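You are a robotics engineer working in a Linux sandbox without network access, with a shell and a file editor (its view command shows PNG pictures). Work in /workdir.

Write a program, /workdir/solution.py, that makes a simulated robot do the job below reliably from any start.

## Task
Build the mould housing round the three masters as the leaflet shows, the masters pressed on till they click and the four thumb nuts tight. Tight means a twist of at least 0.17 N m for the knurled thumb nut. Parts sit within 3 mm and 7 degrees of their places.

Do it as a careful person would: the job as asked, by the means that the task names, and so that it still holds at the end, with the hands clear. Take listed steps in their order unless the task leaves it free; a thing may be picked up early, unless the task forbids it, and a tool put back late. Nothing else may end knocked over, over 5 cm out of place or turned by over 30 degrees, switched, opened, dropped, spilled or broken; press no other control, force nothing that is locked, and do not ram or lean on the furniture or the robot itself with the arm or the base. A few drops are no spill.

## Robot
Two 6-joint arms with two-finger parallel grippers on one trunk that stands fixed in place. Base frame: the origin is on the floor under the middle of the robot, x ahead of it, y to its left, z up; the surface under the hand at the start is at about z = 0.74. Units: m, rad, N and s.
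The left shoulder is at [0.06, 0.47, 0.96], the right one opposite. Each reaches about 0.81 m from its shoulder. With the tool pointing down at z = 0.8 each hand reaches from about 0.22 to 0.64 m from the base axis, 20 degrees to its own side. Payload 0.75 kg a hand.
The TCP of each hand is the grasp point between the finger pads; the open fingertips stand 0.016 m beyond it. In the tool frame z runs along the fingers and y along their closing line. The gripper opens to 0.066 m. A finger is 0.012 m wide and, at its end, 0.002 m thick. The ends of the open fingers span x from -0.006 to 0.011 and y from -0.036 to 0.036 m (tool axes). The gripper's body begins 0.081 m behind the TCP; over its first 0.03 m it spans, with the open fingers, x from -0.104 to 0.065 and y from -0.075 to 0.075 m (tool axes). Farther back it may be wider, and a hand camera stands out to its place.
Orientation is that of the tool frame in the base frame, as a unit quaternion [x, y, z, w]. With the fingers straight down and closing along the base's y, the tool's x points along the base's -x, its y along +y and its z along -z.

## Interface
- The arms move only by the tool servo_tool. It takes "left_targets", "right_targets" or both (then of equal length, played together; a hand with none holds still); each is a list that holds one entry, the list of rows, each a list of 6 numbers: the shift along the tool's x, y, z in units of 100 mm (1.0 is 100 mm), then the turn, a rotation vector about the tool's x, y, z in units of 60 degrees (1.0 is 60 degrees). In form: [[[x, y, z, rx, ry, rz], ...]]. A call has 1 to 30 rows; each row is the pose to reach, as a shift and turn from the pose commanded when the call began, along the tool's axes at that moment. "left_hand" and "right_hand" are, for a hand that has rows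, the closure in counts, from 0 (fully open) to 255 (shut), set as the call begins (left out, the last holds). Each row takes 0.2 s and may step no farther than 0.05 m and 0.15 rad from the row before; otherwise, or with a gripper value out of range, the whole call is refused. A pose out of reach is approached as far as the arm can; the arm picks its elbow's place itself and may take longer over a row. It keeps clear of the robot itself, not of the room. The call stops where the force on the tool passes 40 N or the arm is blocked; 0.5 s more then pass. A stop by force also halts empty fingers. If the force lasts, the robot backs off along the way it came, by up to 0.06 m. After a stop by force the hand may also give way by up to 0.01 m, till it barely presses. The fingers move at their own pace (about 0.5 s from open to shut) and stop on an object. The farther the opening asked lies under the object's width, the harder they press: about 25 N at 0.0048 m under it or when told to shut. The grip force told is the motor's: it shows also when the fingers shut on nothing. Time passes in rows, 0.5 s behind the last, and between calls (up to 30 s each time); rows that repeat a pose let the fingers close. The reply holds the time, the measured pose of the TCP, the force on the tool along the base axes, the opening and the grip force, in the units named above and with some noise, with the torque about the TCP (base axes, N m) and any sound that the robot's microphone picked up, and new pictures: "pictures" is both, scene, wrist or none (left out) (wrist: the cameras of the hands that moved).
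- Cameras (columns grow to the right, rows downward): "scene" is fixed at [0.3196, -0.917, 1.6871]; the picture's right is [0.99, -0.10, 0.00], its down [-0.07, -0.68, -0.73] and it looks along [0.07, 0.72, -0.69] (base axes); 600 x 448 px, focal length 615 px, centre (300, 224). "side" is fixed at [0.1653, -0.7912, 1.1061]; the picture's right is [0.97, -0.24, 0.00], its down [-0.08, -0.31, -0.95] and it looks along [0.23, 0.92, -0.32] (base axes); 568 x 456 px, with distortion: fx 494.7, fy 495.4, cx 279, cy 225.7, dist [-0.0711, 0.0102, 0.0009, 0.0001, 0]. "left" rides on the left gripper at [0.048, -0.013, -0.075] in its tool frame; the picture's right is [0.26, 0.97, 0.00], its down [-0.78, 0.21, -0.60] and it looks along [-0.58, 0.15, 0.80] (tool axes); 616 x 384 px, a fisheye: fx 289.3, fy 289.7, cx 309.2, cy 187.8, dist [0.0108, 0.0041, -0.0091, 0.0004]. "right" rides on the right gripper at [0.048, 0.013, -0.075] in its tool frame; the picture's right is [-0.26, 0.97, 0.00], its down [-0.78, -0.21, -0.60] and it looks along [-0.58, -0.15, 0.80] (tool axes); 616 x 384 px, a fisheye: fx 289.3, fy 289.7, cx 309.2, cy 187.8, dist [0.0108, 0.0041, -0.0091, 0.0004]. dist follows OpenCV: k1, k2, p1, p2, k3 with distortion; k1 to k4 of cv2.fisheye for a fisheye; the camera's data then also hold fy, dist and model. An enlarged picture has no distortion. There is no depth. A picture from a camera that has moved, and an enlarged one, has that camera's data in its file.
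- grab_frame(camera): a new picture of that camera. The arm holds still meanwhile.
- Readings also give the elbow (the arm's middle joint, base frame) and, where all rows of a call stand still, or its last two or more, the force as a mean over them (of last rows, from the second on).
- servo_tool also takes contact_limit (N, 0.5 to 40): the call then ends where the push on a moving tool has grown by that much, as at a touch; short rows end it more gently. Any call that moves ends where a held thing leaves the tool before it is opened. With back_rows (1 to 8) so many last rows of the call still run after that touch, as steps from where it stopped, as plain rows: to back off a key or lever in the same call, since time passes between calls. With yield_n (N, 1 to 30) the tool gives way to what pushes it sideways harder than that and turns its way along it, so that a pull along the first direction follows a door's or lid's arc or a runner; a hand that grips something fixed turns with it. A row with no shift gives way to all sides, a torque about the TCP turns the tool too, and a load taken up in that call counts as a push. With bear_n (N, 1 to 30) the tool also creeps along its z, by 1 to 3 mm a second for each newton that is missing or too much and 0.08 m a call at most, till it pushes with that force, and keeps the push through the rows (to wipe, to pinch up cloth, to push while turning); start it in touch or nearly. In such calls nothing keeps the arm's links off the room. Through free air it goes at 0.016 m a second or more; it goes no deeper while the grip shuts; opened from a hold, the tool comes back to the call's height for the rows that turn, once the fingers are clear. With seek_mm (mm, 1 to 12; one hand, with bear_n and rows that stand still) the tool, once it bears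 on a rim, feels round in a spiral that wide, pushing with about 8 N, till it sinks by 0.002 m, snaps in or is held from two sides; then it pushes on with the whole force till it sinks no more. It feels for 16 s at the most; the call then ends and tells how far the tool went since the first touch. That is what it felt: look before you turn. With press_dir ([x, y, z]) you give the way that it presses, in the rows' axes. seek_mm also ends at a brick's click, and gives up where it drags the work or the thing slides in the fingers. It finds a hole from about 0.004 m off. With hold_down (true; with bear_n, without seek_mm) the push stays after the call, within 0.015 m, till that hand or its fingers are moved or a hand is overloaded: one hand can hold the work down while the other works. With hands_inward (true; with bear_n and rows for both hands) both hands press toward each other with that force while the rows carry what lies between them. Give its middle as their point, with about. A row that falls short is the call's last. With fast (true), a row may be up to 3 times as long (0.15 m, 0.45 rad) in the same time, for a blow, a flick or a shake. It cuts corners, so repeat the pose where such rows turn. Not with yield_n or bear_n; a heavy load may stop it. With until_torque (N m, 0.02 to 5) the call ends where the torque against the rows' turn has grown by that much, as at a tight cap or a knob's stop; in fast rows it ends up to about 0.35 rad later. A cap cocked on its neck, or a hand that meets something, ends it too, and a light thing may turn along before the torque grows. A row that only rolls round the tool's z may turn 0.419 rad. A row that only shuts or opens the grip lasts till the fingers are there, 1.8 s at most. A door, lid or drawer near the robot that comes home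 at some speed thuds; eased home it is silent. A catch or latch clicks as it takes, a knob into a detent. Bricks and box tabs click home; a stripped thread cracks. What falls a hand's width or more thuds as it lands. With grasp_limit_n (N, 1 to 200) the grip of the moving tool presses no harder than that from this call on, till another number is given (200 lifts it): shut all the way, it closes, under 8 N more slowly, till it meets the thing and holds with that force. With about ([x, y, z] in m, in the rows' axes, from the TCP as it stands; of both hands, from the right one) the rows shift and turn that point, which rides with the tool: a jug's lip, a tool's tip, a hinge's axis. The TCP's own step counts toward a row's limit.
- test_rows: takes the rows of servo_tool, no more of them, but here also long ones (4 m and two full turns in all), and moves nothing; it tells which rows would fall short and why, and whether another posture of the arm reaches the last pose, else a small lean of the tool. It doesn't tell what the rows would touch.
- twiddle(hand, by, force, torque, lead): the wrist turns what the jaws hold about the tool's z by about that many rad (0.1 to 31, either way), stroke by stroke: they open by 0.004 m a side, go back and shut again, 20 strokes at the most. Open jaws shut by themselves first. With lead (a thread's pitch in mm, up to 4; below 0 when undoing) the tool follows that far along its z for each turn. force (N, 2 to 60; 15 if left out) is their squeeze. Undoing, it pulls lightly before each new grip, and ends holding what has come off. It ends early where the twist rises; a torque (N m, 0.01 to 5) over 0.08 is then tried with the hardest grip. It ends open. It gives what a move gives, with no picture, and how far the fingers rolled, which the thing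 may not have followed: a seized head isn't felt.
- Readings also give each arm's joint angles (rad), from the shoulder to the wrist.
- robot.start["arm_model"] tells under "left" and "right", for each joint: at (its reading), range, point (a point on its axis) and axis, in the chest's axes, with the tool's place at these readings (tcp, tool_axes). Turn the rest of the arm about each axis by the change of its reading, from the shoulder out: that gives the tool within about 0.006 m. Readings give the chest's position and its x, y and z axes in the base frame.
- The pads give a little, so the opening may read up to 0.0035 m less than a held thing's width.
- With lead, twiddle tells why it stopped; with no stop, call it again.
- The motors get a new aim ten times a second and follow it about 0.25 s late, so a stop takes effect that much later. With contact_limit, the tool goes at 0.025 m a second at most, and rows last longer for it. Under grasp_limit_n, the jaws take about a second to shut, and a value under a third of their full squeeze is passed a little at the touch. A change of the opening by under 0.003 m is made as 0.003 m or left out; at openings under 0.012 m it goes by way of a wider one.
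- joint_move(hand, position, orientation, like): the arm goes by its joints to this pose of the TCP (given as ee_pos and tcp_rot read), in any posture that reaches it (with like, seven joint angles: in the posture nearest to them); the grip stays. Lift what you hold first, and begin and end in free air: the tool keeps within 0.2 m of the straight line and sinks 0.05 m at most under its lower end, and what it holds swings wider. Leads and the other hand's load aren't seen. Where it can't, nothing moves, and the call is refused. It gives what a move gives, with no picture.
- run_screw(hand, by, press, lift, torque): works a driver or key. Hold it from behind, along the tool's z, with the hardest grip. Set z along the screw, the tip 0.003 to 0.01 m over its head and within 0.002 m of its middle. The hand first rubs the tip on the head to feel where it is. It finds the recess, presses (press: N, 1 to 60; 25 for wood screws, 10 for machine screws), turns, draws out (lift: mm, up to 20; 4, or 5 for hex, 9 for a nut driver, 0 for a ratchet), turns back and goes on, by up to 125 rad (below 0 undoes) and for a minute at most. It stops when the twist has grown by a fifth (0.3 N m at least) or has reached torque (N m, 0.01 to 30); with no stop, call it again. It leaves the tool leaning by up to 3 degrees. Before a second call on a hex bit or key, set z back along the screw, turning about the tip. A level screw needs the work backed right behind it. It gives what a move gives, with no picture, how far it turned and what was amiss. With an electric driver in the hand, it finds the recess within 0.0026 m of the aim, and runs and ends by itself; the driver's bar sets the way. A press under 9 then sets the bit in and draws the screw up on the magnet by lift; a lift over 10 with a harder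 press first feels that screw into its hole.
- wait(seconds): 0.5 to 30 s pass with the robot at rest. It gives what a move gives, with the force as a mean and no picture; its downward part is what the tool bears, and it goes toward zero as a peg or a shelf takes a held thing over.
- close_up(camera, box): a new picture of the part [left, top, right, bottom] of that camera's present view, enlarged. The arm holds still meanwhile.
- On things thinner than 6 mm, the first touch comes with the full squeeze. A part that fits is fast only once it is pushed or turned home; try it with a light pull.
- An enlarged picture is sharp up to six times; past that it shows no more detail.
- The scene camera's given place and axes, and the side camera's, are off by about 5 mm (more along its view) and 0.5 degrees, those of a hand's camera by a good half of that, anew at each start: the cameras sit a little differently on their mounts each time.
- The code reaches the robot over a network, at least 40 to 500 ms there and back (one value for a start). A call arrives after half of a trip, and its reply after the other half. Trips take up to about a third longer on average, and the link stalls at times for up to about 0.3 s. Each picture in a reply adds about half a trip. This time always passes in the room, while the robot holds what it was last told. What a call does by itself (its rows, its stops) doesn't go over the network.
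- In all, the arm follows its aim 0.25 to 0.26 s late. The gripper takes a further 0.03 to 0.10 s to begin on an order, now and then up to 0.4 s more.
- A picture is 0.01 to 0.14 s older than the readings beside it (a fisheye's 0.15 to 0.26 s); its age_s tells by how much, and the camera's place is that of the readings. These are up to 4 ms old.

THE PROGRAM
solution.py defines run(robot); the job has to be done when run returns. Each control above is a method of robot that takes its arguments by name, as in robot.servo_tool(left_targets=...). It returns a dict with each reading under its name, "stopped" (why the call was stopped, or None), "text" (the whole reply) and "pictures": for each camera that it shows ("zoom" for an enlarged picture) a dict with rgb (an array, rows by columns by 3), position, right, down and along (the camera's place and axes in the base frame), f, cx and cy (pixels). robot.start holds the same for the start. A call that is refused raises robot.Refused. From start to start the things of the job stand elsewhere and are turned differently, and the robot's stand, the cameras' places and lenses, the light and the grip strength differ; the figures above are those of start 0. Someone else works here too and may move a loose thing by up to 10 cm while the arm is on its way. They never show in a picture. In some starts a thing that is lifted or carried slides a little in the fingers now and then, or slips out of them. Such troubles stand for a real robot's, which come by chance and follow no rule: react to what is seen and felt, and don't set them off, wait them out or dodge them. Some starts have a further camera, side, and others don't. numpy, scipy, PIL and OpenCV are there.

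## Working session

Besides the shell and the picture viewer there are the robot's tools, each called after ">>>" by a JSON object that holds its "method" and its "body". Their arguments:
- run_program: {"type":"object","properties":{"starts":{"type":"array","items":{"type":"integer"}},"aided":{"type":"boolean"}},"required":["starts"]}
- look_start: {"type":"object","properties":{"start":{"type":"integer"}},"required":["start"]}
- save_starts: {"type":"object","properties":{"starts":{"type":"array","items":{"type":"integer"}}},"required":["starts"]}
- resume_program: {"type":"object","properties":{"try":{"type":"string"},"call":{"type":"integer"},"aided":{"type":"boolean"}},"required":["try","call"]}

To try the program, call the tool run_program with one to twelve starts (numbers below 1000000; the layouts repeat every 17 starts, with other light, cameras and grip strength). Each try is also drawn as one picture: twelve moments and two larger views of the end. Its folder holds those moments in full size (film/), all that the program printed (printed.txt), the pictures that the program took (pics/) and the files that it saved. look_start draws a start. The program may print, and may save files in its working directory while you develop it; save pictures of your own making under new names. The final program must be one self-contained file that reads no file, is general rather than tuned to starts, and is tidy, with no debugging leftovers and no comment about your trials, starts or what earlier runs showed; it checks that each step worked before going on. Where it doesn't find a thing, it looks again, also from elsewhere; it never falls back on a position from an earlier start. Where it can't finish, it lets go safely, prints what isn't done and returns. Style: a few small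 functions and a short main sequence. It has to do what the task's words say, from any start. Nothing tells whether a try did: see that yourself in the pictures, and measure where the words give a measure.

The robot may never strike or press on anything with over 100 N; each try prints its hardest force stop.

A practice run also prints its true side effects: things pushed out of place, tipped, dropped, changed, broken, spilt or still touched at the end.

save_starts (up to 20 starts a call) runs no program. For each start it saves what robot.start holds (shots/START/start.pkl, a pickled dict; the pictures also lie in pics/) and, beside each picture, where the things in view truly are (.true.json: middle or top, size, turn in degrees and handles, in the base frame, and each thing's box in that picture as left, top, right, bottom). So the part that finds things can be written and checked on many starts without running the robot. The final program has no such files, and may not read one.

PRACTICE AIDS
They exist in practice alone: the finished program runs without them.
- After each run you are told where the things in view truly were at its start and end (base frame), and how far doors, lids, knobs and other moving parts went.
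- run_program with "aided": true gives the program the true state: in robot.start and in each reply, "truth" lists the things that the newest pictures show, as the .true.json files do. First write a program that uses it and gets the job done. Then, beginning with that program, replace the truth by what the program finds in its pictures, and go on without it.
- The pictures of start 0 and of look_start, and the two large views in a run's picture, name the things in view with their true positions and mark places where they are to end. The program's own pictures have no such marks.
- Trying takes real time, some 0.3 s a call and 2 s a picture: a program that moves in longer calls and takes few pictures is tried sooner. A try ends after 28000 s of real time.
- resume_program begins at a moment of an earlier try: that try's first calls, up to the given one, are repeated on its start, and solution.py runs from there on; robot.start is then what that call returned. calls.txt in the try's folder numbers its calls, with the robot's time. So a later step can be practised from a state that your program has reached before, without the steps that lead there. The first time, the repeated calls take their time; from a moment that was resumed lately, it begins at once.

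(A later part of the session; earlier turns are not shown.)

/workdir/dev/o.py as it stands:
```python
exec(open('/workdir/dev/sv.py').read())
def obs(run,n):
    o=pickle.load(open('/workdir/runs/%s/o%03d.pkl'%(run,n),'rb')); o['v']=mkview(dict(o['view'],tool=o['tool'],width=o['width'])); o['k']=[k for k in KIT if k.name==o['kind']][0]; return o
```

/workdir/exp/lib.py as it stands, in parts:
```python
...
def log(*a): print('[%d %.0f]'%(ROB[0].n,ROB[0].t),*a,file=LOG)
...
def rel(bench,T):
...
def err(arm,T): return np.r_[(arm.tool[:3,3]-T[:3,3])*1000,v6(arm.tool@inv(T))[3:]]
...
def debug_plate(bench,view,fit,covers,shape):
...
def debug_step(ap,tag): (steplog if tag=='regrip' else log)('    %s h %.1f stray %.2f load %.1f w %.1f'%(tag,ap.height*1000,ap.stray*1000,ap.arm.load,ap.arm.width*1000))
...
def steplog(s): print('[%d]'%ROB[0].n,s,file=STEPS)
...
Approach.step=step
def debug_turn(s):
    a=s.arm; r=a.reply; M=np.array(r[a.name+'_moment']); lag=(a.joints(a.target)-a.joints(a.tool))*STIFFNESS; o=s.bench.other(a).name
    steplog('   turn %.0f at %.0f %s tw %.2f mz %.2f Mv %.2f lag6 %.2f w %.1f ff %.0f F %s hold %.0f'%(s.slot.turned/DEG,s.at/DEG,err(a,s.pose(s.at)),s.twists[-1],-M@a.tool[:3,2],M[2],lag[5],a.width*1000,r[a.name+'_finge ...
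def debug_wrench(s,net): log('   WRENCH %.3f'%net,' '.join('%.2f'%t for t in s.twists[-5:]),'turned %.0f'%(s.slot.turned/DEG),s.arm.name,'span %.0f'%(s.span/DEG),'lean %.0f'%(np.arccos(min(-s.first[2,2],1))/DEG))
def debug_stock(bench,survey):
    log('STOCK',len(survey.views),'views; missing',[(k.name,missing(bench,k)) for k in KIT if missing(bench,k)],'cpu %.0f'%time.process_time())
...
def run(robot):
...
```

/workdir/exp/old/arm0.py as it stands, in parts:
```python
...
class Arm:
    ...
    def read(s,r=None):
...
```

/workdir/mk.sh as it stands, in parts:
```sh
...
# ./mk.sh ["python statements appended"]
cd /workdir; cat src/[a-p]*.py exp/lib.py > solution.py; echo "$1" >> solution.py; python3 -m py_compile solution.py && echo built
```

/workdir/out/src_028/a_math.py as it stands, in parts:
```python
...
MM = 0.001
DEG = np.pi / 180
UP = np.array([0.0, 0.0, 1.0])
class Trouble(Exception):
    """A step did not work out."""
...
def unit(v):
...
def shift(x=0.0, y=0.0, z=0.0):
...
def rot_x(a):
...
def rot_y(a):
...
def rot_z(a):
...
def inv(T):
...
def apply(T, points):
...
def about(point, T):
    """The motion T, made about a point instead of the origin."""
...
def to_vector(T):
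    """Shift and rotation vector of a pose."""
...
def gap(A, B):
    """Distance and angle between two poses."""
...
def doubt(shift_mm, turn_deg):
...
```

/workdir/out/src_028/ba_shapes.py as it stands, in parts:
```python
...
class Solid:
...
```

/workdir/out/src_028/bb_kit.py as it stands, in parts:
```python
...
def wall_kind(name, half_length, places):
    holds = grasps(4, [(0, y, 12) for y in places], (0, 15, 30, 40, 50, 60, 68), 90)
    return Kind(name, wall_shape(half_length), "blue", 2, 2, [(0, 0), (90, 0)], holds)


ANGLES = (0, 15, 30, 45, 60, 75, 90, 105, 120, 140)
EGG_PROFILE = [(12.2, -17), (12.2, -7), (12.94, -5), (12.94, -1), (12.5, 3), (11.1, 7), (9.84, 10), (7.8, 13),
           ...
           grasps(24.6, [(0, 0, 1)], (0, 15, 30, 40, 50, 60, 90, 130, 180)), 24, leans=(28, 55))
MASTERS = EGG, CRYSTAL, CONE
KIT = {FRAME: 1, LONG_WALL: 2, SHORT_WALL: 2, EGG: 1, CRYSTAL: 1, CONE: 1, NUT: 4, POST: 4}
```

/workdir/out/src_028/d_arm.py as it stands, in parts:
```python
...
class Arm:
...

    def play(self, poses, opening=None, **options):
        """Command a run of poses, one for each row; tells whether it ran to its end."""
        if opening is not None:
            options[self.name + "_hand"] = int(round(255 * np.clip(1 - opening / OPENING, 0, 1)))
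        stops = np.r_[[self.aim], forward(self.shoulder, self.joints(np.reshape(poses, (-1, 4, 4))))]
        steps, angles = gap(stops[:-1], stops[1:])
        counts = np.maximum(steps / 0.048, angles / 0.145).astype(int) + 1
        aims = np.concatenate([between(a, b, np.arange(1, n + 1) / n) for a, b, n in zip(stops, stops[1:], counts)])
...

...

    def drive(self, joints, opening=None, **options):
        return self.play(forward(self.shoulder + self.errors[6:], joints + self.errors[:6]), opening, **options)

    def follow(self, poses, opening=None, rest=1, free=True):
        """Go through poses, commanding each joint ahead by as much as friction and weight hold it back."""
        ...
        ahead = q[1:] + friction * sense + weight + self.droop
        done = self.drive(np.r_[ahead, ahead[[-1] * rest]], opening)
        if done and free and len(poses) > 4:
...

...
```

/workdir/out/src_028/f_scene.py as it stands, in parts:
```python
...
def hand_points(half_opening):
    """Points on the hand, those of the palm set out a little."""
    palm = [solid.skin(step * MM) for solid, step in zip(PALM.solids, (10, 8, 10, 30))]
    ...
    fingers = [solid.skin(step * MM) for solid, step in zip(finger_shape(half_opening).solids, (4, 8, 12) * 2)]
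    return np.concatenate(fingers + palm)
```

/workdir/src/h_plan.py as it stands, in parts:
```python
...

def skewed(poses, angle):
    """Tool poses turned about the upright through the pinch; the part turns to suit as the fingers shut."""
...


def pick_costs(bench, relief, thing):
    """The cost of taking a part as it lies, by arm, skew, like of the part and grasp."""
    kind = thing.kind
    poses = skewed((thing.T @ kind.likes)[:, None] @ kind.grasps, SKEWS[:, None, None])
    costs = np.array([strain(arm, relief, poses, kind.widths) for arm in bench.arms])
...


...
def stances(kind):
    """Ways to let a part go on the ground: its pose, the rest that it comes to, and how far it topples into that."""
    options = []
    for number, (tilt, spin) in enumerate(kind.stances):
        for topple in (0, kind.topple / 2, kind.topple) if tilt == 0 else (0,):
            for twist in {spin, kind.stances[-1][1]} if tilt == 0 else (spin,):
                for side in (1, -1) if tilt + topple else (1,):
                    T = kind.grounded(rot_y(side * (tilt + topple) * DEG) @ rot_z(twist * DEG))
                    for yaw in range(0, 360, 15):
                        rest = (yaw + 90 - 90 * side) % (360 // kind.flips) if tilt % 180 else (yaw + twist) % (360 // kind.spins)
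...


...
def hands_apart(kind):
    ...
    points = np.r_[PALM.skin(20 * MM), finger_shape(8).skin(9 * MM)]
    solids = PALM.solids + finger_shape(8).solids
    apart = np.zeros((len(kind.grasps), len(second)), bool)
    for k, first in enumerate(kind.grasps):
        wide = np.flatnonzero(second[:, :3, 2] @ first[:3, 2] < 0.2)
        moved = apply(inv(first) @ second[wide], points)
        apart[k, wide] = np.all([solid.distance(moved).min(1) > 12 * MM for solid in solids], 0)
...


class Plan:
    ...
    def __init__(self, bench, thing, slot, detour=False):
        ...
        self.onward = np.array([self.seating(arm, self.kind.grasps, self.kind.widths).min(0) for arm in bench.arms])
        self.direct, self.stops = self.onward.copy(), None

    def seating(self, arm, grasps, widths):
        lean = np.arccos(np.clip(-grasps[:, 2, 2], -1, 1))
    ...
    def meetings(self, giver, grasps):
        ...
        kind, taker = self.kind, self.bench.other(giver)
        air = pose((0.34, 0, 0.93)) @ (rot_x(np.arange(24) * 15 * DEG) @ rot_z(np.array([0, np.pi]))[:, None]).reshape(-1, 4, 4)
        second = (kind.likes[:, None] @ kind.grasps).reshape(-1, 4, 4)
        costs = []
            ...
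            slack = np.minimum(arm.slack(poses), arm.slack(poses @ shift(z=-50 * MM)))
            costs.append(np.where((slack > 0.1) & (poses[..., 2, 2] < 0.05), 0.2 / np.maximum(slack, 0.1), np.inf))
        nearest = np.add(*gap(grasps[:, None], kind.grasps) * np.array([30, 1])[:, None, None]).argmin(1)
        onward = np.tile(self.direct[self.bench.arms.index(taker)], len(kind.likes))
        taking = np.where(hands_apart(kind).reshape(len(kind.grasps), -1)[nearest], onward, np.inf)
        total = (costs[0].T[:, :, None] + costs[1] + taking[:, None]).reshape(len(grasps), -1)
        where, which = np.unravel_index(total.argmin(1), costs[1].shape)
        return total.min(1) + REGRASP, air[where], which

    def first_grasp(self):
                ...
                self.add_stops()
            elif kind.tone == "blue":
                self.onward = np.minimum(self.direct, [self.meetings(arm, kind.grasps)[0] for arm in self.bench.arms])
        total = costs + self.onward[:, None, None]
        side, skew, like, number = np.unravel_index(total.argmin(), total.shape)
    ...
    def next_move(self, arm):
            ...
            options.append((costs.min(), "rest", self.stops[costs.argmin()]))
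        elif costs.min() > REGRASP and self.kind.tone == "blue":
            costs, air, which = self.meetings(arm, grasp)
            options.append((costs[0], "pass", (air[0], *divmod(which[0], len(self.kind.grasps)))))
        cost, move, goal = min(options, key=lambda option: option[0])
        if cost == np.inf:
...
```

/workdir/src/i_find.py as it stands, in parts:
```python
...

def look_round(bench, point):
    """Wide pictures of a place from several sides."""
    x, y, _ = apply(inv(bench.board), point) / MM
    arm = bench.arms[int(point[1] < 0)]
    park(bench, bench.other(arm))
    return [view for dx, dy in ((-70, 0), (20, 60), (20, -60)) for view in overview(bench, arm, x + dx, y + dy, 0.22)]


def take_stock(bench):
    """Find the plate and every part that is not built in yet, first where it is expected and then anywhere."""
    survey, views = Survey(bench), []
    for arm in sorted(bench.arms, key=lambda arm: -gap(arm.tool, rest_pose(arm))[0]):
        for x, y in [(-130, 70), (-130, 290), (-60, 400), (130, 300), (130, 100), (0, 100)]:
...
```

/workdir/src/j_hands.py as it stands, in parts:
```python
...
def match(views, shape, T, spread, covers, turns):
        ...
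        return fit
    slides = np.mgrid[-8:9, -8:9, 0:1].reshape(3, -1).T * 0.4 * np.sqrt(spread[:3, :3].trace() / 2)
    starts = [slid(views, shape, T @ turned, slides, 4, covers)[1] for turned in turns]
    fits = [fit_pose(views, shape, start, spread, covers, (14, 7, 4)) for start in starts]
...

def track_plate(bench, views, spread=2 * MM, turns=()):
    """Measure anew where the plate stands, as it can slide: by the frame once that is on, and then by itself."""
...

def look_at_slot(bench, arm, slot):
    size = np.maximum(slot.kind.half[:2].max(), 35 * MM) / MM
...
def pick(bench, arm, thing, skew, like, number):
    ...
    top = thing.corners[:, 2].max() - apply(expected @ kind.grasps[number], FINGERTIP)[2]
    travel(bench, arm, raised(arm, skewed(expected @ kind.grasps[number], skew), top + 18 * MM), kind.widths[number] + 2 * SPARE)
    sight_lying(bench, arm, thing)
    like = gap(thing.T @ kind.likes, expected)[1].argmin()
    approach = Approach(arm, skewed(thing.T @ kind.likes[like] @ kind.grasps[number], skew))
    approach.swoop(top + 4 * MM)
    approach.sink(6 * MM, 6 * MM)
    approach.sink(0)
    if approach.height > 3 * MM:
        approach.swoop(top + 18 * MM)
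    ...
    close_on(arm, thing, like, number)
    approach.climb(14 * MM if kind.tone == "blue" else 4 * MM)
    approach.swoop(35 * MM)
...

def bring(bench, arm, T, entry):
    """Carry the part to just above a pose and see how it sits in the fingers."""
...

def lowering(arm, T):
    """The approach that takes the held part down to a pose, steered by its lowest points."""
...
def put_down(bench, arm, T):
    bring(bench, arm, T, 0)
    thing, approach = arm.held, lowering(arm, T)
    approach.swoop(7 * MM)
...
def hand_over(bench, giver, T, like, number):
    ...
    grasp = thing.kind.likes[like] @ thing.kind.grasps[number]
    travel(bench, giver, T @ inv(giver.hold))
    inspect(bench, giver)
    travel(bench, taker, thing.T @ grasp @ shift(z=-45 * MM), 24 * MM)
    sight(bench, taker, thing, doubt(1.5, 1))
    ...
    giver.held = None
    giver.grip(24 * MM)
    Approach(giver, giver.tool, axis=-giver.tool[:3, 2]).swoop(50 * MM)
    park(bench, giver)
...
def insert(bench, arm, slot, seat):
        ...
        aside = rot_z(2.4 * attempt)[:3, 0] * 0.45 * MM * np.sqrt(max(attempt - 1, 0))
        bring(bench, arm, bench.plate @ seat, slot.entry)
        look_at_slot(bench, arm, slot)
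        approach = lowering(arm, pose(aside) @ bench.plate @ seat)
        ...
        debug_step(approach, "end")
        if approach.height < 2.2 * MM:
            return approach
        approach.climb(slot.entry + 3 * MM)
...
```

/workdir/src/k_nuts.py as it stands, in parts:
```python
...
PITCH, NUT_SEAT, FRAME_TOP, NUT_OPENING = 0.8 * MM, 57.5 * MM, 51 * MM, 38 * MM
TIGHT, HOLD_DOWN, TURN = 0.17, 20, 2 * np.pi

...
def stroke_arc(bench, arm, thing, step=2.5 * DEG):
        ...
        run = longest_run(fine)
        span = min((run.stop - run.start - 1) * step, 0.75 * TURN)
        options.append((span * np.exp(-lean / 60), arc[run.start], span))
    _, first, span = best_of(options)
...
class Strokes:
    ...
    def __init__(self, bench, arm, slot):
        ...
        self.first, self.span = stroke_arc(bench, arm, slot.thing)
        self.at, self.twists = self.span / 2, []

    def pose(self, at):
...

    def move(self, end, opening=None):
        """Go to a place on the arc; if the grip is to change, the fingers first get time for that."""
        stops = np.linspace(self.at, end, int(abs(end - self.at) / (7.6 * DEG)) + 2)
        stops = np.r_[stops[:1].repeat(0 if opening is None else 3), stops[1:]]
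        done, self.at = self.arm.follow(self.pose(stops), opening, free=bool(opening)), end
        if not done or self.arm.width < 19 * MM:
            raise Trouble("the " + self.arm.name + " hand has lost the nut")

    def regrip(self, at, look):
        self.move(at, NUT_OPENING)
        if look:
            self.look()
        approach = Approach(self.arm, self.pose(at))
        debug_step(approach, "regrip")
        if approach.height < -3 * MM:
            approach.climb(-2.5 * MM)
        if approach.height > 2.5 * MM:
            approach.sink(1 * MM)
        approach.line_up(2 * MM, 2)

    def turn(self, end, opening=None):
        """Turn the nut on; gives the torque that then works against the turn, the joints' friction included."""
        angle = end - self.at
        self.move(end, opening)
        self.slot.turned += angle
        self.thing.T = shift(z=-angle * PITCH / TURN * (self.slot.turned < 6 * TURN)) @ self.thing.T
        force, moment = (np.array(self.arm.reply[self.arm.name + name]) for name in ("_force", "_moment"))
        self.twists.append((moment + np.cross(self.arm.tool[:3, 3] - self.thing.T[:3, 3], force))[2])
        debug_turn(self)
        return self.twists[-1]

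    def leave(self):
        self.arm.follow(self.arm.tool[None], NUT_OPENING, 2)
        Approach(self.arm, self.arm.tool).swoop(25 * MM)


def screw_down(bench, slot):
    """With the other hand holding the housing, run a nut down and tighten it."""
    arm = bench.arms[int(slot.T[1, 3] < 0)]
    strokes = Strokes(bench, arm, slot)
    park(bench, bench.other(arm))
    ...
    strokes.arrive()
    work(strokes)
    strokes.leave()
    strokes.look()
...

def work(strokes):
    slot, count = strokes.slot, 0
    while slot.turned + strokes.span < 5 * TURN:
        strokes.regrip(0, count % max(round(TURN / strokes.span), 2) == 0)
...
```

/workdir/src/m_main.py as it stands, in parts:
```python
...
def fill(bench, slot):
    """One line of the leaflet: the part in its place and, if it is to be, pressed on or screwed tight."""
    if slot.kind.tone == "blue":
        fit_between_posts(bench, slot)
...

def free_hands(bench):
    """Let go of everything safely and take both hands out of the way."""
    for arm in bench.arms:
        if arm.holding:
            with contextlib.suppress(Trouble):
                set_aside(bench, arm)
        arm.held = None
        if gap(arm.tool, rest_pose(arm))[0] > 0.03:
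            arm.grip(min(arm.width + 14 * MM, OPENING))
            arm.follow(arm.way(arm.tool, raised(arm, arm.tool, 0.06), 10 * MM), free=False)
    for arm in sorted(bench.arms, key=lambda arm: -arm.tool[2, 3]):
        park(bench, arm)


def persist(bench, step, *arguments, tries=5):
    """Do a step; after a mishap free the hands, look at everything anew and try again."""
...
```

View /workdir/out/t.jpg

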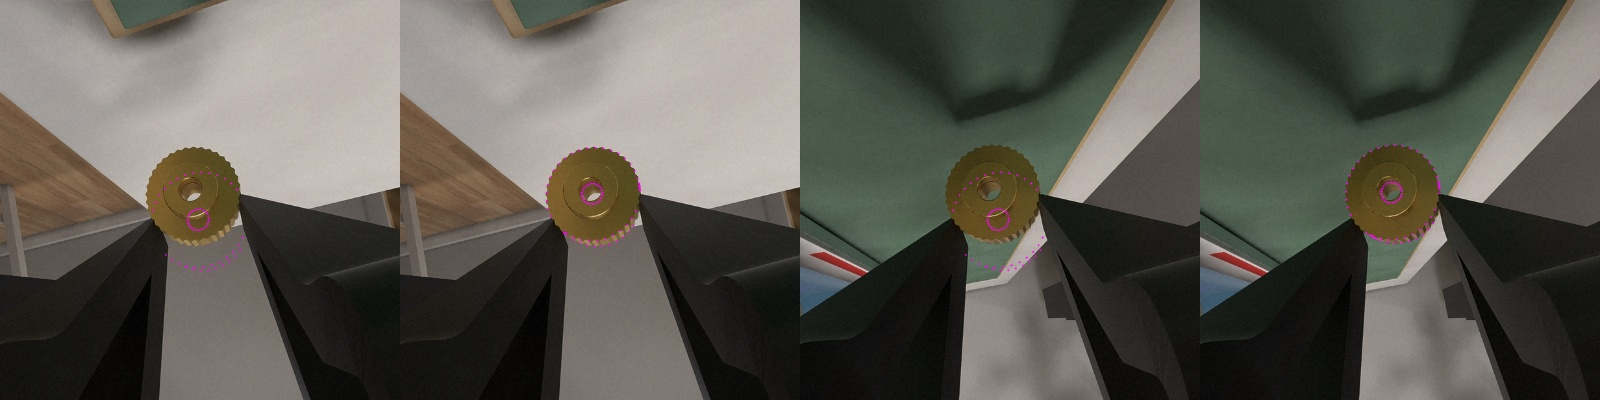

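```bash
cd /workdir; python3 - <<'E'
import sys; sys.path.insert(0,'dev'); from ed import *
f='src/j_hands.py'
sub(f,"""    slides = np.mgrid[-8:9, -8:9, 0:1].reshape(3, -1).T * 0.4 * np.sqrt(spread[:3, :3].trace() / 2)
""","""    variances, axes = np.linalg.eigh(spread[:3, :3])
    slides = np.mgrid[0:1, -8:9, -8:9].reshape(3, -1).T * 0.5 * np.sqrt(variances) @ (T[:3, :3] @ axes).T
""")
cut(f,"def track_plate(","def look_at_slot(",'''def track_plate(bench, views, spread=2 * MM, turns=(np.eye(4),)):
    """Measure anew where the plate stands, as it can slide: by the frame once that is on, and then by itself."""
    fits, leeway = [], np.inf
    for frame in [thing for thing in bench.things if thing.kind is FRAME and thing.slot] + [None]:
        shape, T = (FRAME.shape, frame.T) if frame else (PLATE, bench.plate)
        covers = [(thing.kind.shape, thing.T) for thing in bench.things if thing is not frame]
        fits.append(match(views, shape, T, doubt((spread / MM,) * 2 + (0.02,), (0.005, 0.005, spread / 3 / MM)), covers, turns))
        debug_plate(bench, views[0], fits[-1], covers, shape)
        if fits[-1].support > FAIR_MATCH and gap(fits[-1].T, T)[0] < leeway:
            bench.move_plate(fits[-1].T @ inv(T) @ bench.plate)
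            spread, turns, leeway = 1.2 * MM, (), 2.4 * MM
    if max(fit.support for fit in fits) < GOOD_MATCH and fits[0].count > 40:
        raise Trouble("the base plate is not where it was")


''')
cut(f,"def bring(","def lowering(",'''def bring(bench, arm, T):
    """Carry the part to a pose and see how it sits in the fingers."""
    travel(bench, arm, T @ inv(arm.hold))
    inspect(bench, arm)


def unveiling(arm, T, point):
    """A pose of the held part, moved aside as far as it takes for the camera to see a point past it."""
    camera = inv(arm.hold) @ arm.eye
    for U in pose(np.outer(np.arange(0, 36, 5) * MM, unit((T @ camera)[:3, 1] * (1, 1, 0)))) @ T:
        if arm.slack(U @ inv(arm.hold)) > 0.02 and not arm.held.kind.shape.hides(camera[:3, 3], apply(inv(U), [point]), 3 * MM)[0]:
            return U
    return T


''')
sub(f,"    bring(bench, arm, T, 0)\n","    bring(bench, arm, shift(z=20 * MM) @ T)\n")
sub(f,"""    travel(bench, giver, T @ inv(giver.hold))
    inspect(bench, giver)
""","""    bring(bench, giver, T)
""")
sub(f,"""        bring(bench, arm, bench.plate @ seat, slot.entry)
""","""        above = shift(z=slot.entry + 20 * MM) @ bench.plate @ seat
        bring(bench, arm, unveiling(arm, above, apply(bench.plate, seat[:3, 3]) - 5 * MM * UP) if slot.kind is NUT else above)
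""")
sub(f,"        if approach.height < 2.2 * MM:\n","        if approach.height < (3.2 if slot.kind is NUT else 2.2) * MM:\n")

f='src/d_arm.py'
sub(f,"""    def play(self, poses, opening=None, **options):
        \"\"\"Command a run of poses, one for each row; tells whether it ran to its end.\"\"\"
        if opening is not None:
""","""    def play(self, poses, opening=None, fast=False):
        \"\"\"Command a run of poses, one for each row; tells whether it ran to its end.\"\"\"
        options = {"fast": True} if fast else {}
        if opening is not None:
""")
sub(f,"np.maximum(steps / 0.048, angles / 0.145).astype(int) + 1","np.maximum(steps / 0.048, angles / (0.44 if fast else 0.145)).astype(int) + 1")
sub(f,"""    def drive(self, joints, opening=None, **options):
        return self.play(forward(self.shoulder + self.errors[6:], joints + self.errors[:6]), opening, **options)

    def follow(self, poses, opening=None, rest=1, free=True):""","""    def drive(self, joints, opening=None, fast=False):
        return self.play(forward(self.shoulder + self.errors[6:], joints + self.errors[:6]), opening, fast)

    def follow(self, poses, opening=None, rest=1, free=True, fast=False):""")
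sub(f,"done = self.drive(np.r_[ahead, ahead[[-1] * rest]], opening)","done = self.drive(np.r_[ahead, ahead[[-1] * rest]], opening, fast)")

f='src/k_nuts.py'
sub(f,"TIGHT, HOLD_DOWN, TURN = 0.17, 20, 2 * np.pi","TIGHT, WRIST_FRICTION, HOLD_DOWN, TURN = 0.17, 0.11, 20, 2 * np.pi")
sub(f,"span = min((run.stop - run.start - 1) * step, 0.75 * TURN)\n        options.append((span * np.exp(-lean / 60), arc[run.start], span))",
"""spare = max(run.stop - run.start - 1 - int(168 * DEG / step), 0)
        span = (run.stop - run.start - 1 - spare) * step
        options.append((span * np.exp(-lean / 60), arc[run.start + spare // 2], span))""")
sub(f,"        self.at, self.twists = self.span / 2, []\n","""        self.at, self.count, self.idle = self.span / 2, 0, [WRIST_FRICTION] * 2
        self.pace = np.clip(5 / max(np.hypot(*self.first[:2, 2]), 0.1), 7.6, 23) * DEG
""")
cut(f,"    def move(self, end","    def leave(",'''    def move(self, end, opening=None):
        """Go to a place on the arc; if the grip is to change, the fingers first get time for that."""
        stops = np.linspace(self.at, end, int(abs(end - self.at) / self.pace) + 2)
        fast, self.at = abs(stops[1] - stops[0]) > 8 * DEG, end
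        stops = np.r_[stops[:1].repeat(0 if opening is None else 2), stops[1:]]
        if not self.arm.follow(self.pose(stops), opening, free=bool(opening), fast=fast):
            raise Trouble("the " + self.arm.name + " arm was stopped at the nut")

    def regrip(self):
        self.move(0, NUT_OPENING)
        if self.count % max(round(TURN / self.span), 2) == 0:
            self.look()
        approach, self.count = Approach(self.arm, self.pose(0)), self.count + 1
        debug_step(approach, "regrip")
        if approach.height < -3 * MM:
            approach.climb(-2.5 * MM)
        if approach.height > 2.5 * MM:
            approach.sink(1 * MM)
        approach.line_up(2 * MM, 2)

    def turn(self, angle):
        """Turn the nut on; gives the twist that then works against the turn, beyond the friction of the joints."""
        if not self.count or self.at > self.span - 4 * DEG or Approach(self.arm, self.pose(self.at)).stray > 4.5 * MM:
            self.regrip()
        angle = min(angle, self.span - self.at)
        self.move(self.at + angle, None if self.at else 0)
        if self.arm.width < 19 * MM:
            raise Trouble("the " + self.arm.name + " hand has lost the nut")
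        self.slot.turned += angle
        self.thing.T = shift(z=-angle * PITCH / TURN * (self.slot.turned < 6 * TURN)) @ self.thing.T
        moment = self.arm.reply[self.arm.name + "_moment"][2]
        if self.slot.turned < 5 * TURN:
            self.idle.append(moment)
        debug_turn(self)
        return moment - np.median(self.idle)

    def tighten(self):
        """Whole strokes while the nut is far from the frame, shorter ones then, and small ones once it bears."""
        while self.slot.turned + self.span < 5.3 * TURN:
            self.turn(self.span)
        twists, efforts, limit = [], 0, max(self.slot.turned, 5 * TURN) + 4 * TURN
        while self.slot.turned < limit and efforts < 60:
            bears = max(twists[-7:], default=0) > 0.09
            twists.append(self.turn((9 if bears else 43) * DEG))
            efforts += bears
            wanted = TIGHT + 0.07 * np.clip(1.5 - efforts / 20, 0, 1)
            if twists[-1] >= wanted and max(twists[:-1], default=0) >= wanted - 0.04:
                debug_wrench(self, twists)
                return
        raise Trouble("the nut does not get tight")

''')
sub(f,"    work(strokes)\n","    strokes.tighten()\n")
cut(f,"\n\ndef work(",None,"")

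f='src/m_main.py'
cut(f,"def free_hands(","def persist(",'''def free_hands(bench):
    """Let go of everything safely and take both hands out of the way."""
    for arm in sorted(bench.arms, key=lambda arm: -arm.width):
        if arm.holding:
            with contextlib.suppress(Trouble):
                set_aside(bench, arm)
        arm.held = None
        if gap(arm.tool, rest_pose(arm))[0] > 0.03:
            arm.grip(min(arm.width + 14 * MM, OPENING) if arm.width > MM else 0)
            arm.follow(arm.way(arm.tool, raised(arm, arm.tool, 0.06), 10 * MM), free=False)
    for arm in sorted(bench.arms, key=lambda arm: -arm.tool[2, 3]):
        park(bench, arm)


''')
f='exp/lib.py'
cut(f,"def debug_turn(","def debug_stock(",'''def debug_turn(s):
    a=s.arm; r=a.reply; M=np.array(r[a.name+'_moment']); o=s.bench.other(a).name
    steplog('   turn %.0f at %.0f %s Mv %.2f w %.1f ff %.0f F %s hold %.0f'%(s.slot.turned/DEG,s.at/DEG,err(a,s.pose(s.at)),M[2],a.width*1000,r[a.name+'_finger_force'],np.array(r[a.name+'_force']),r[o+'_force'][2]))
def debug_wrench(s,tw): log('   TIGHT idle %.3f:'%np.median(s.idle),' '.join('%.0f'%(100*t) for t in tw),'turned %.0f'%(s.slot.turned/DEG),s.arm.name,'span %.0f'%(s.span/DEG),'lean %.0f'%(np.arccos(min(-s.first[2,2],1))/DEG))
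''')
E
./mk.sh; grep -n "bring(" src/*.py; dev/lg.sh 028_start19 2>/dev/null | awk -F'[][ ]' '$2>=262 && $2<=300 || $2>=900 && $2<=1060' | cut -c1-190
```

```text
built
src/j_hands.py:193:def bring(bench, arm, T):
src/j_hands.py:216:    bring(bench, arm, shift(z=20 * MM) @ T)
src/j_hands.py:231:    bring(bench, giver, T)
src/j_hands.py:256:        bring(bench, arm, unveiling(arm, above, apply(bench.plate, seat[:3, 3]) - 5 * MM * UP) if slot.kind is NUT else above)
```

```bash
cd /workdir; awk -F'[][ ]' '$2>=262 && $2<=300 || $2>=880 && $2<=1030' runs/028_start19/log.txt | cut -c1-190
```

```text
[262 425]     press h 1.1 stray 1.20 load 4.8 w 0.0
[263 426]     press h 0.9 stray 0.98 load 8.3 w 0.0
[264 427]     press h 0.7 stray 0.86 load 12.6 w 0.0
[265 428]     press h 0.3 stray 2.15 load 15.5 w 0.0
[266 429]     heard: snap
[266 429]     press h -0.4 stray 0.83 load 18.3 w 0.0
[268 432] === slot 2 cone
[268 432]  plan cone [-108.   14.   -3.  109. -155.]  cost 7.1 left angle 60 w 24 cpu 41
[270 438]    19 cone  fit [-106.8   14.7   -4.5  108.6 -156. ] sup 0.71 107 change [ 1.7 -0.3 -0.8  0.9 -0.4  0.3]
[284 454]    20 cone held fit [-107.    14.8   28.6  107.4 -155.1] sup 0.61 84 change [ 1.   0.   0.   0.8  1.1 -0. ]
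[284 454]    rest left lean 46 [406.  314.4 771.4]
[284 454] TROUBLE route:1038 < travel:1043 < bring:1596 < put_down:1608 < carry:1904 < seat:1924 < fill:1937 < persist:1982 no clear way for the left arm
[293 470]    21 cone held fit [-142.7  -26.8   16.7  109.3   84.4] sup 0.69 84 change [-0.3  0.1 -0.3 -0.1 -0.4  0. ]
[884 1276]    73 short wall  fit [ 0.6 74.7 22.   0.1 90.4] sup 0.49 139 change [ 0.4  0.5  0.   0.  -0.1  0.2]
[884 1276] === slot 10 short wall
[884 1276]  plan short wall [ -30. -225.   10.    0.    0.] skew 12 cost 6.1 left angle 40 w 4 cpu 71
[886 1281]    74 short wall  fit [ -29.6 -225.2   10.2    0.4    0.1] sup 0.70 153 change [ 0.3 -0.6  0.2  0.4 -0.   0.1]
[917 1316]    75 short wall held fit [ -29.1 -220.7   18.1   24.4 -169.6] sup 0.30 108 change [ -3.7   2.1   1.9 -21.6  -0.1  -0.6]
[917 1316] TROUBLE inspect:1545 < pick:1581 < carry:1895 < seat:1924 < fill:1937 < persist:1982 the short wall is not seen in the hand
[928 1330]    76 short wall held fit [-146.8  126.4   10.     3.   174.7] sup 0.64 136 change [ 0.   0.9  0.2  3.  -0.7  0.2]
[941 1345]    77 short wall  fit [-148.   124.9    9.9    2.6  176.2] sup 0.10 242 change [ 3.4  0.  -0.1 -0.3  2.6  0.6]
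[981 1439] STOCK 15 views; missing [] cpu 87
[981 1439]    frame [40, 230, 3, 0, 0]; nut [51, -324, -6, 0, -4]; nut [-63, -328, -6, 0, 3]; nut [-166, 45, -6, 0, 60]; short wall [-171, 127, -10, 90, 175]; nut [-194, -191, -14, 54, -166]
[981 1439]  plan short wall [-171.  127.  -10.   90.  175.]  cost inf left angle 0 w 4 cpu 87
[981 1439]  plan nut [-166.   45.   -6.    0.   60.]  cost 4.8 left angle 0 w 25 cpu 88
[986 1458]    78 nut  fit [-164.7   44.9   -4.5    0.2   59.9] sup 0.61 76 change [ 0.4 -0.7  1.  -0.1  0.1  0.3]
[1000 1473]    79 nut held fit [-167.4   56.2   18.4    2.   179.2] sup 0.53 61 change [-1.  -0.  -0.1  1.  -0.3 -0. ]
[1002 1478]    80 nut held fit [ -95.6  207.7    6.1    2.4 -121.4] sup 0.53 62 change [-0.2 -0.1  0.9  0.4 -1.1 -0. ]
[1012 1489]    81 nut  fit [ -96.8  208.9   -4.3    0.6 -119.4] sup 0.63 87 change [ 0.9 -1.4  1.2  0.1 -0.6 -0. ]
[1012 1489]  plan short wall [-171.  127.  -10.   90.  175.]  cost inf left angle 0 w 4 cpu 89
[1012 1489]  plan nut [ -97.  209.   -4.    1. -119.]  cost 4.8 left angle 0 w 25 cpu 90
[1014 1492]    82 nut  fit [ -96.7  209.2   -4.     0.7 -120. ] sup 0.57 87 change [-0.3 -0.1  0.3  0.2 -0.  -0.6]
[1024 1504]    83 nut held fit [ -99.3  220.9   22.5    2.3 -105.8] sup 0.63 68 change [ 0.4  0.1 -1.1  0.7 -0.2 -0. ]
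[1026 1508]    84 nut held fit [-156.9  315.    13.7    4.3  -61.3] sup 0.65 67 change [-0.3 -0.1  0.5 -0.1  0.6 -0. ]
```

```bash
cd /workdir; cat > /tmp/a.py <<'E'
exec(open('/workdir/dev/o.py').read())
np.set_printoptions(precision=1,suppress=True,linewidth=200)
o=obs('028_start19',75); v=o['v']; k=o['k']; hold=inv(o['tool'])@o['T0']
turns = inv(hold) @ about(PINCH, rot_y(np.array([0, -10, 10, -20, 20, -32, 32]) * DEG)) @ hold
f=match([v],k.shape,o['T0'],seen_from(hold, doubt((1.5, 0.4, 1.5), (1, 4, 1))),[(finger_shape(round(o['width']/2/MM)),o['tool'])],turns)
print(f.support,to_vector(inv(o['T0'])@f.T)*[1000,1000,1000,57,57,57])
im=v.rgb[...,::-1].copy(); e,at,nn=visible_edges(v,k.shape,f.T,[],limit=1500)
for p in at: cv2.circle(im,(int(p[0]*16),int(p[1]*16)),14,(255,0,255),-1,cv2.LINE_AA,4)
cv2.imwrite('out/t.jpg',im)
class R: start=pickle.load(open('/workdir/shots/0/start.pkl','rb'))
o=obs('028_start19',20); S=pickle.load(open('runs/028_start19/state2.pkl','rb'))
b=Bench(R); b.blind=False; b.board=o['board']; b.plate=o['plate']; N={k.name:k for k in KIT}
b.things=[Thing(N[n],T) for n,T in o['things']]; t=Thing(o['k'],o['T']); b.things.append(t)
arm=b.arms[0]; arm.errors,arm.eye=S['arms'][0][:2]; arm.held=t; arm.hold=inv(o['tool'])@o['T']
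Arm.tool=property(lambda s:o['tool']); Arm.width=property(lambda s:o['width'])
plan=Plan(b,t,b.slots[2]); move,goal=plan.next_move(arm); print(move,goal[:3,3]*1000)
G=shift(z=20*MM)@goal@inv(arm.hold); rel=b.relief(); pts=load_points(arm)
print('room',rel.room(np.array([o['tool'],G]),pts),'joints',arm.joints(np.array([o['tool'],G]))/DEG, arm.slack(np.array([o['tool'],G])))
for h in (0,.03,.06,.1,.16):
    stops=[o['tool'],raised(arm,o['tool'],h),raised(arm,G,h),G]
    fine = np.concatenate([arm.way(a, b_, 8 * MM, 0.05) for a, b_ in zip(stops, stops[1:])]); print(h,''.join(map(str,rel.room(fine,pts))))
    bad=fine[rel.room(fine,pts)==0]
    for T in bad[::6]:
        p=apply(rel.back@T,pts); hh=rel.maps[0][rel.cells(p)]; kk=(hh-p[:,2]).argmax(); print('    pt',pts[kk]*1000,'at',apply(T,pts[kk])*1000,'h %.0f'%(hh[kk]*1000))
E
python3 /tmp/a.py
```

```text
0.3162843829947579 [ -0.4  -5.6  10.6 -19.1   0.6  -0.4]
rest [406.  314.4 771.4]
room [3 0] joints [[ -59.1   38.    99.4   61.1   57.5 -127.3]
 [ -47.5   27.1  128.3   75.8   46.5   34.7]] [0.6 0.6]
0 3333333333333333333333333333333333333333333222100000000000000100
    pt [  2.3 -30.4 -29.1] at [365.  275.5 798.4] h 36
    pt [-15.6 -24.2 -25. ] at [364.  281.8 790. ] h 36
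    pt [-19.2 -15.2 -33.2] at [356.9 291.7 796.6] h 36
0.03 3333333333333333333333333333333333333333333333333333333333333333333330
    pt [-21.4  15.5 -38.2] at [364.6 272.9 798.9] h 36
0.06 333333333333333333333333333333333333333333333333333333333333333333333333333330
    pt [-21.4  15.5 -38.2] at [364.6 272.9 798.9] h 36
0.1 33333333333333333333333333333333333333333333333333333333333333333333333333333333333333330
    pt [-21.4  15.5 -38.2] at [364.6 272.9 798.9] h 36
0.16 3333333333333333333333333333333333333333333333333333333333333333333333333333333333333333333333333333333330
    pt [-21.4  15.5 -38.2] at [364.6 272.9 798.9] h 36
```

View /workdir/out/t.jpg

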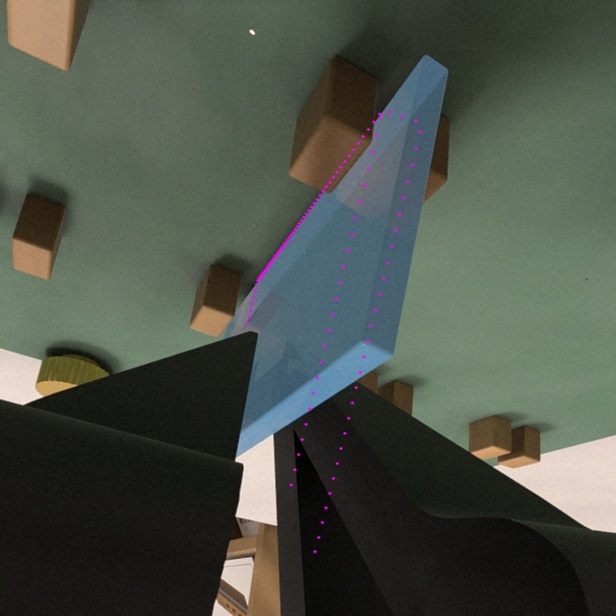

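```bash
cd /workdir; cat > /tmp/a.py <<'E'
exec(open('/workdir/dev/o.py').read())
np.set_printoptions(precision=3,suppress=True,linewidth=200)
class R: start=pickle.load(open('/workdir/shots/0/start.pkl','rb'))
b=Bench(R); b.blind=False; b.board=b.plate=shift(.57,.09,.763); arm=b.arms[1]
W=b.board@HOMES[-1][1]; rel=b.relief()
for y in (-60,-52,-26,0):
  for z in (12,16):
    out=[]
    for skew,roll in [(0,0),(0,5),(3,5),(5,5),(8,0),(8,5),(12,0),(12,5),(16,0),(16,5),(20,5)]:
        best=(-9,0)
        for lean in (30,40,45,50,55,60,64,68):
          for g,_,_ in grasps(4,[(0,y,z)],(lean,),90):
            for like in LONG_WALL.likes[[0,2]]:
              T=W@rot_z(0)@g
              for flip in (np.eye(4),about(PINCH,rot_z(np.pi))):
                U=T@flip; U=about(apply(U,PINCH),rot_z(-skew*DEG)@rot_y(-roll*DEG))@U
                s=min(arm.slack(U),arm.slack(shift(z=.03)@U))
                if s>best[0] and rel.room(U[None],hand_points(8))[0]>=2: best=(s,lean)
        out.append('%d/%d:%.2f@%d'%(skew,roll,*best))
    print(y,z,' '.join(out))
E
python3 /tmp/a.py; python3 - <<'E'
import pickle,numpy as np,glob
np.set_printoptions(precision=1,suppress=True,linewidth=200)
for f in sorted(glob.glob('/workdir/runs/028_*/state1.pkl')):
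    S=pickle.load(open(f,'rb')); print(f[-20:],[ (np.round(a[0][:6]*57.3,1).tolist(),np.round(a[0][6:]*1000,1).tolist()) for a in S['arms']][1])
E
```

```text
-60 12 0/0:-0.07@50 0/5:0.07@40 3/5:0.12@40 5/5:0.14@40 8/0:0.11@45 8/5:0.18@40 12/0:0.16@45 12/5:0.22@40 16/0:0.20@45 16/5:0.25@45 20/5:0.28@45
-60 16 0/0:-0.06@50 0/5:0.08@40 3/5:0.12@40 5/5:0.15@40 8/0:0.12@45 8/5:0.18@40 12/0:0.17@45 12/5:0.22@40 16/0:0.21@45 16/5:0.26@45 20/5:0.29@45
-52 12 0/0:-0.09@50 0/5:0.05@40 3/5:0.10@40 5/5:0.13@40 8/0:0.10@45 8/5:0.17@40 12/0:0.15@45 12/5:0.21@40 16/0:0.20@45 16/5:0.24@45 20/5:0.27@45
-52 16 0/0:-0.08@50 0/5:0.06@40 3/5:0.11@40 5/5:0.14@40 8/0:0.11@45 8/5:0.17@40 12/0:0.16@45 12/5:0.21@40 16/0:0.20@45 16/5:0.25@45 20/5:0.28@45
-26 12 0/0:-0.13@30 0/5:-0.01@45 3/5:0.05@45 5/5:0.09@45 8/0:0.06@50 8/5:0.13@45 12/0:0.12@50 12/5:0.17@45 16/0:0.17@50 16/5:0.21@45 20/5:0.25@45
-26 16 0/0:-0.13@30 0/5:-0.00@45 3/5:0.06@45 5/5:0.10@45 8/0:0.07@50 8/5:0.14@45 12/0:0.13@50 12/5:0.18@45 16/0:0.18@50 16/5:0.22@45 20/5:0.25@45
0 12 0/0:-0.13@30 0/5:-0.11@50 3/5:-0.01@50 5/5:0.03@45 8/0:0.01@55 8/5:0.08@45 12/0:0.08@50 12/5:0.14@50 16/0:0.13@50 16/5:0.18@50 20/5:0.21@50
0 16 0/0:-0.13@30 0/5:-0.10@50 3/5:0.00@50 5/5:0.04@50 8/0:0.02@55 8/5:0.09@50 12/0:0.09@50 12/5:0.14@50 16/0:0.14@50 16/5:0.19@50 20/5:0.22@50
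8_start19/state1.pkl ([-0.9, 0.2, -0.4, 1.6, 1.5, -1.7], [0.1, -0.2, -0.3])
8_start22/state1.pkl ([-0.7, 0.2, 0.2, -0.2, 1.1, -1.3], [0.1, 1.5, 0.5])
8_start27/state1.pkl ([-0.5, 0.2, 0.0, -0.9, 1.4, -0.4], [0.0, -0.7, 0.1])
8_start29/state1.pkl ([0.9, 0.1, -0.1, -4.2, 0.4, 0.2], [-0.1, -0.2, -1.1])
8_start30/state1.pkl ([-0.8, 0.0, -0.1, 0.5, -0.1, -0.8], [0.1, 0.2, -0.4])
8_start31/state1.pkl ([-1.8, -0.3, 0.6, 4.8, -0.2, -4.1], [0.0, -1.3, 0.4])
```

```bash
cd /workdir; python3 - <<'E'
import sys; sys.path.insert(0,'dev'); from ed import *
f='src/h_plan.py'
cut(f,"def skewed(","def pick_costs(",'''def standing(thing):
    return abs(thing.T[2, 2]) > 0.7


def skewed(thing, poses, angle):
    """Tool poses turned so that the part turns to suit as the fingers shut: a wall tips in its rack, others swivel."""
    if thing.kind in WALLS and standing(thing):
        return about(thing.T[:3, 3] - 17 * MM * UP, turn(np.multiply.outer(angle / 2, thing.T[:3, 1]))) @ poses
    return about(apply(poses, PINCH), rot_z(angle)) @ poses


''')
sub(f,"poses = skewed((thing.T @ kind.likes)[:, None] @ kind.grasps, SKEWS[:, None, None])","poses = skewed(thing, (thing.T @ kind.likes)[:, None] @ kind.grasps, SKEWS[:, None, None])")
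sub(f,"""    solids = PALM.solids + finger_shape(8).solids
""","")
sub(f,"""    for k, first in enumerate(kind.grasps):
""","""    for k, first in enumerate(kind.grasps):
        solids = PALM.solids + finger_shape(round((kind.widths[k] / 2 + SPARE) / MM)).solids
""")
sub(f,"""        self.direct, self.stops = self.onward.copy(), None
""","""        self.direct, self.stops = self.onward.copy(), None
        self.facings = [(0, 0, 0)] if standing(thing) else [(0, 0, 0), (0, 40, 0), (0, 40, 40), (0, 40, -40), (0, 0, 40), (0, 0, -40)]
""")
sub(f,"""        air = pose((0.34, 0, 0.93)) @ (rot_x(np.arange(24) * 15 * DEG) @ rot_z(np.array([0, np.pi]))[:, None]).reshape(-1, 4, 4)
""","""        rolls = (rot_x(np.arange(24) * 15 * DEG) @ rot_z(np.array([0, np.pi]))[:, None]).reshape(-1, 4, 4)
        air = (pose((0.34, 0, 0.93)) @ turn(np.array(self.facings) * DEG)[:, None] @ rolls).reshape(-1, 4, 4)
""")
sub(f,"""            costs.append(np.where((slack > 0.1) & (poses[..., 2, 2] < 0.05), 0.2 / np.maximum(slack, 0.1), np.inf))
""","""            clear = apply(poses.reshape(-1, 4, 4), PALM.corners)[..., 2].min(1).reshape(slack.shape) > STAND_TOP + 15 * MM
            costs.append(np.where((slack > 0.1) & clear & (poses[..., 2, 2] < 0.05), 0.2 / np.maximum(slack, 0.1), np.inf))
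""")
sub(f,"""        total = (costs[0].T[:, :, None] + costs[1] + taking[:, None]).reshape(len(grasps), -1)
        where, which = np.unravel_index(total.argmin(1), costs[1].shape)
        return total.min(1) + REGRASP, air[where], which
""","""        options = []
        for giving, onward in zip(costs[0].T, taking):
            total = giving[:, None] + costs[1] + onward
            where, which = np.unravel_index(total.argmin(), total.shape)
            options.append((total.min() + REGRASP, air[where], *divmod(which, len(kind.grasps))))
        return options
""")
sub(f,"""            elif kind.tone == "blue":
                self.onward = np.minimum(self.direct, [self.meetings(arm, kind.grasps)[0] for arm in self.bench.arms])
""","""            elif kind in WALLS:
                passing = [[option[0] for option in self.meetings(arm, kind.grasps)] for arm in self.bench.arms]
                self.onward = np.minimum(self.direct, passing)
""")
sub(f,"""        elif costs.min() > REGRASP and self.kind.tone == "blue":
            costs, air, which = self.meetings(arm, grasp)
            options.append((costs[0], "pass", (air[0], *divmod(which[0], len(self.kind.grasps)))))
""","""        elif costs.min() > REGRASP and self.kind in WALLS:
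            cost, *meeting = self.meetings(arm, grasp)[0]
            options.append((cost, "pass", meeting))
""")
f='src/bb_kit.py'
sub(f,"""(0, 15, 30, 40, 50, 60, 68), 90)
    return Kind(name, wall_shape(half_length), "blue", 2, 2, [(0, 0), (90, 0)], holds)
""","""(0, 15, 30, 40, 50, 60, 68), 90)
    by_edges = grasps(44, [(0, y, 0) for y in (0, half_length - 12)], (65, 78, 90, 102, 115), roll=90)
    holds += [(T @ shift(z=-1.5 * MM), width, 2) for T, width, _ in by_edges]
    return Kind(name, wall_shape(half_length), "blue", 2, 2, [(0, 0), (90, 0)], holds)
""")
sub(f,"MASTERS = EGG, CRYSTAL, CONE\n","MASTERS, WALLS = (EGG, CRYSTAL, CONE), (LONG_WALL, SHORT_WALL)\n")
f='src/f_scene.py'
sub(f,'''    """Points on the hand, those of the palm set out a little."""''','''    """Points on the hand, those of the palm set out a little, and between fingers that are wide apart."""''')
sub(f,"    return np.concatenate(fingers + palm)\n","""    gaps = [block((-x, x), (0,), (z,)) for x, z in ((16, -25), (23, -41), (30, -58)) if half_opening > 14]
    return np.concatenate(fingers + gaps + palm)
""")
f='src/j_hands.py'
sub(f,"skewed(expected @ kind.grasps[number], skew)","skewed(thing, expected @ kind.grasps[number], skew)")
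sub(f,"skewed(thing.T @ kind.likes[like] @ kind.grasps[number], skew)","skewed(thing, thing.T @ kind.likes[like] @ kind.grasps[number], skew)")
sub(f,"    approach.sink(0)\n    if approach.height > 3 * MM:","    approach.sink(0 if top > 4 * MM else -3 * MM)\n    if approach.height > 3 * MM:")
sub(f,'14 * MM if kind.tone == "blue" else 4 * MM','14 * MM if kind in WALLS else 4 * MM')
sub(f,"    giver.grip(24 * MM)\n","    giver.grip(giver.width + 21 * MM)\n")
sub(f,"""        if approach.height < (3.2 if slot.kind is NUT else 2.2) * MM:
""","""        at_limit = arm.joints(arm.tool)[1] > JOINT_HIGH[1] - 0.04
        if approach.height < (9 if at_limit and slot.entry > 20 * MM else 3.2 if slot.kind is NUT else 2.2) * MM:
""")
sub('src/m_main.py','if slot.kind.tone == "blue":','if slot.kind in WALLS:')
f='src/i_find.py'
cut(f,"def look_round(","def take_stock(",'''def look_round(bench, point):
    """Wide pictures of a place from several sides."""
    x, y, _ = apply(inv(bench.board), point) / MM
    arm, views = bench.arms[int(point[1] < 0)], []
    park(bench, bench.other(arm))
    with contextlib.suppress(Trouble):
        for dx, dy in (-70, 0), (20, 60), (20, -60):
            views += overview(bench, arm, x + dx, y + dy, 0.22)
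    return views


''')
E
./mk.sh; cat dev/t_seq.py
```

```text
built
exec(open('/workdir/dev/sv.py').read())
import time
L=pickle.load(open('/workdir/out/layouts.pkl','rb')); K={k.name:k for k in KIT}
class R: start=pickle.load(open('/workdir/shots/5/start.pkl','rb'))
def mkbench(s):
    b=Bench(R); B=pose(np.round((L[s][0][:3,3]-(.47,.04,.763))/.05)*.05+(.47,.04,.763)); b.board=b.plate=B; b.blind=False; b.things=[Thing(K[n],B@inv(L[s][0])@T) for n,T in L[s][1]]
    for a in b.arms: a.reply=dict(a.reply)
    return b
def rel(bench,T):
    R=inv(bench.board)@T; return np.r_[R[:3,3]*1000,np.arccos(np.clip(R[2,2],-1,1))/DEG,np.arctan2(*(R[1::-1,2] if abs(R[2,2])<.9 else R[1::-1,0]))/DEG].round().astype(int).tolist()
OUT=[]
def pick(b,a,t,skew,l,n): a.held=t; a.hold=inv(t.kind.grasps[n]); a.reply[a.name+'_width']=t.kind.widths[n]-.0015; OUT.append(a.name[0]+'%.0f'%(np.arccos(-t.kind.grasps[n][2,2])/DEG)+'*'*int(t.kind.risks[n]>0)+'~'*int(skew!=0))
def put_down(b,a,T): a.held.T=settled(b,a.held.kind,T); a.held=None; OUT.append('.')
def hand_over(b,a,T,l,n): t=a.held; a.held=None; OUT.append('>'); pick(b,b.other(a),t,0,l,n); return b.other(a)
def insert(b,a,slot,T): a.held.T=b.plate@T; a.held=None
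def debug_plan(t,c,*a): OUT.append(' %s(%.0f)'%(t.kind.name[:4],c)+(str(rel(B_[0],t.T)) if c==np.inf else ''))
B_=[0]
g.update(pick=pick,put_down=put_down,hand_over=hand_over,insert=insert,debug_plan=debug_plan,debug_move=lambda *a:0)
def sim(b,slot):
    OUT.clear(); B_[0]=b; fetch_early(b)
    ts=loose(b,slot.kind); t=ts[0] if len(ts)==1 else min(ts,key=lambda t:Plan(b,t,slot).first_grasp()[0])
    try: carry(b,t,slot)
    except Trouble as e: OUT.append(' FAIL '+str(e))
    for a in b.arms: a.held=None
    t.T=b.plate@slot.T; t.slot=slot; slot.thing=t
    return ''.join(OUT)
if __name__=='__main__':
  for s in (map(int,sys.argv[1:]) if sys.argv[1:] else sorted(L)):
    b=mkbench(s); t0=time.time(); print(s,' |'.join(sim(b,slot) for slot in b.slots),'%.0fs'%(time.time()-t0),flush=True)
```

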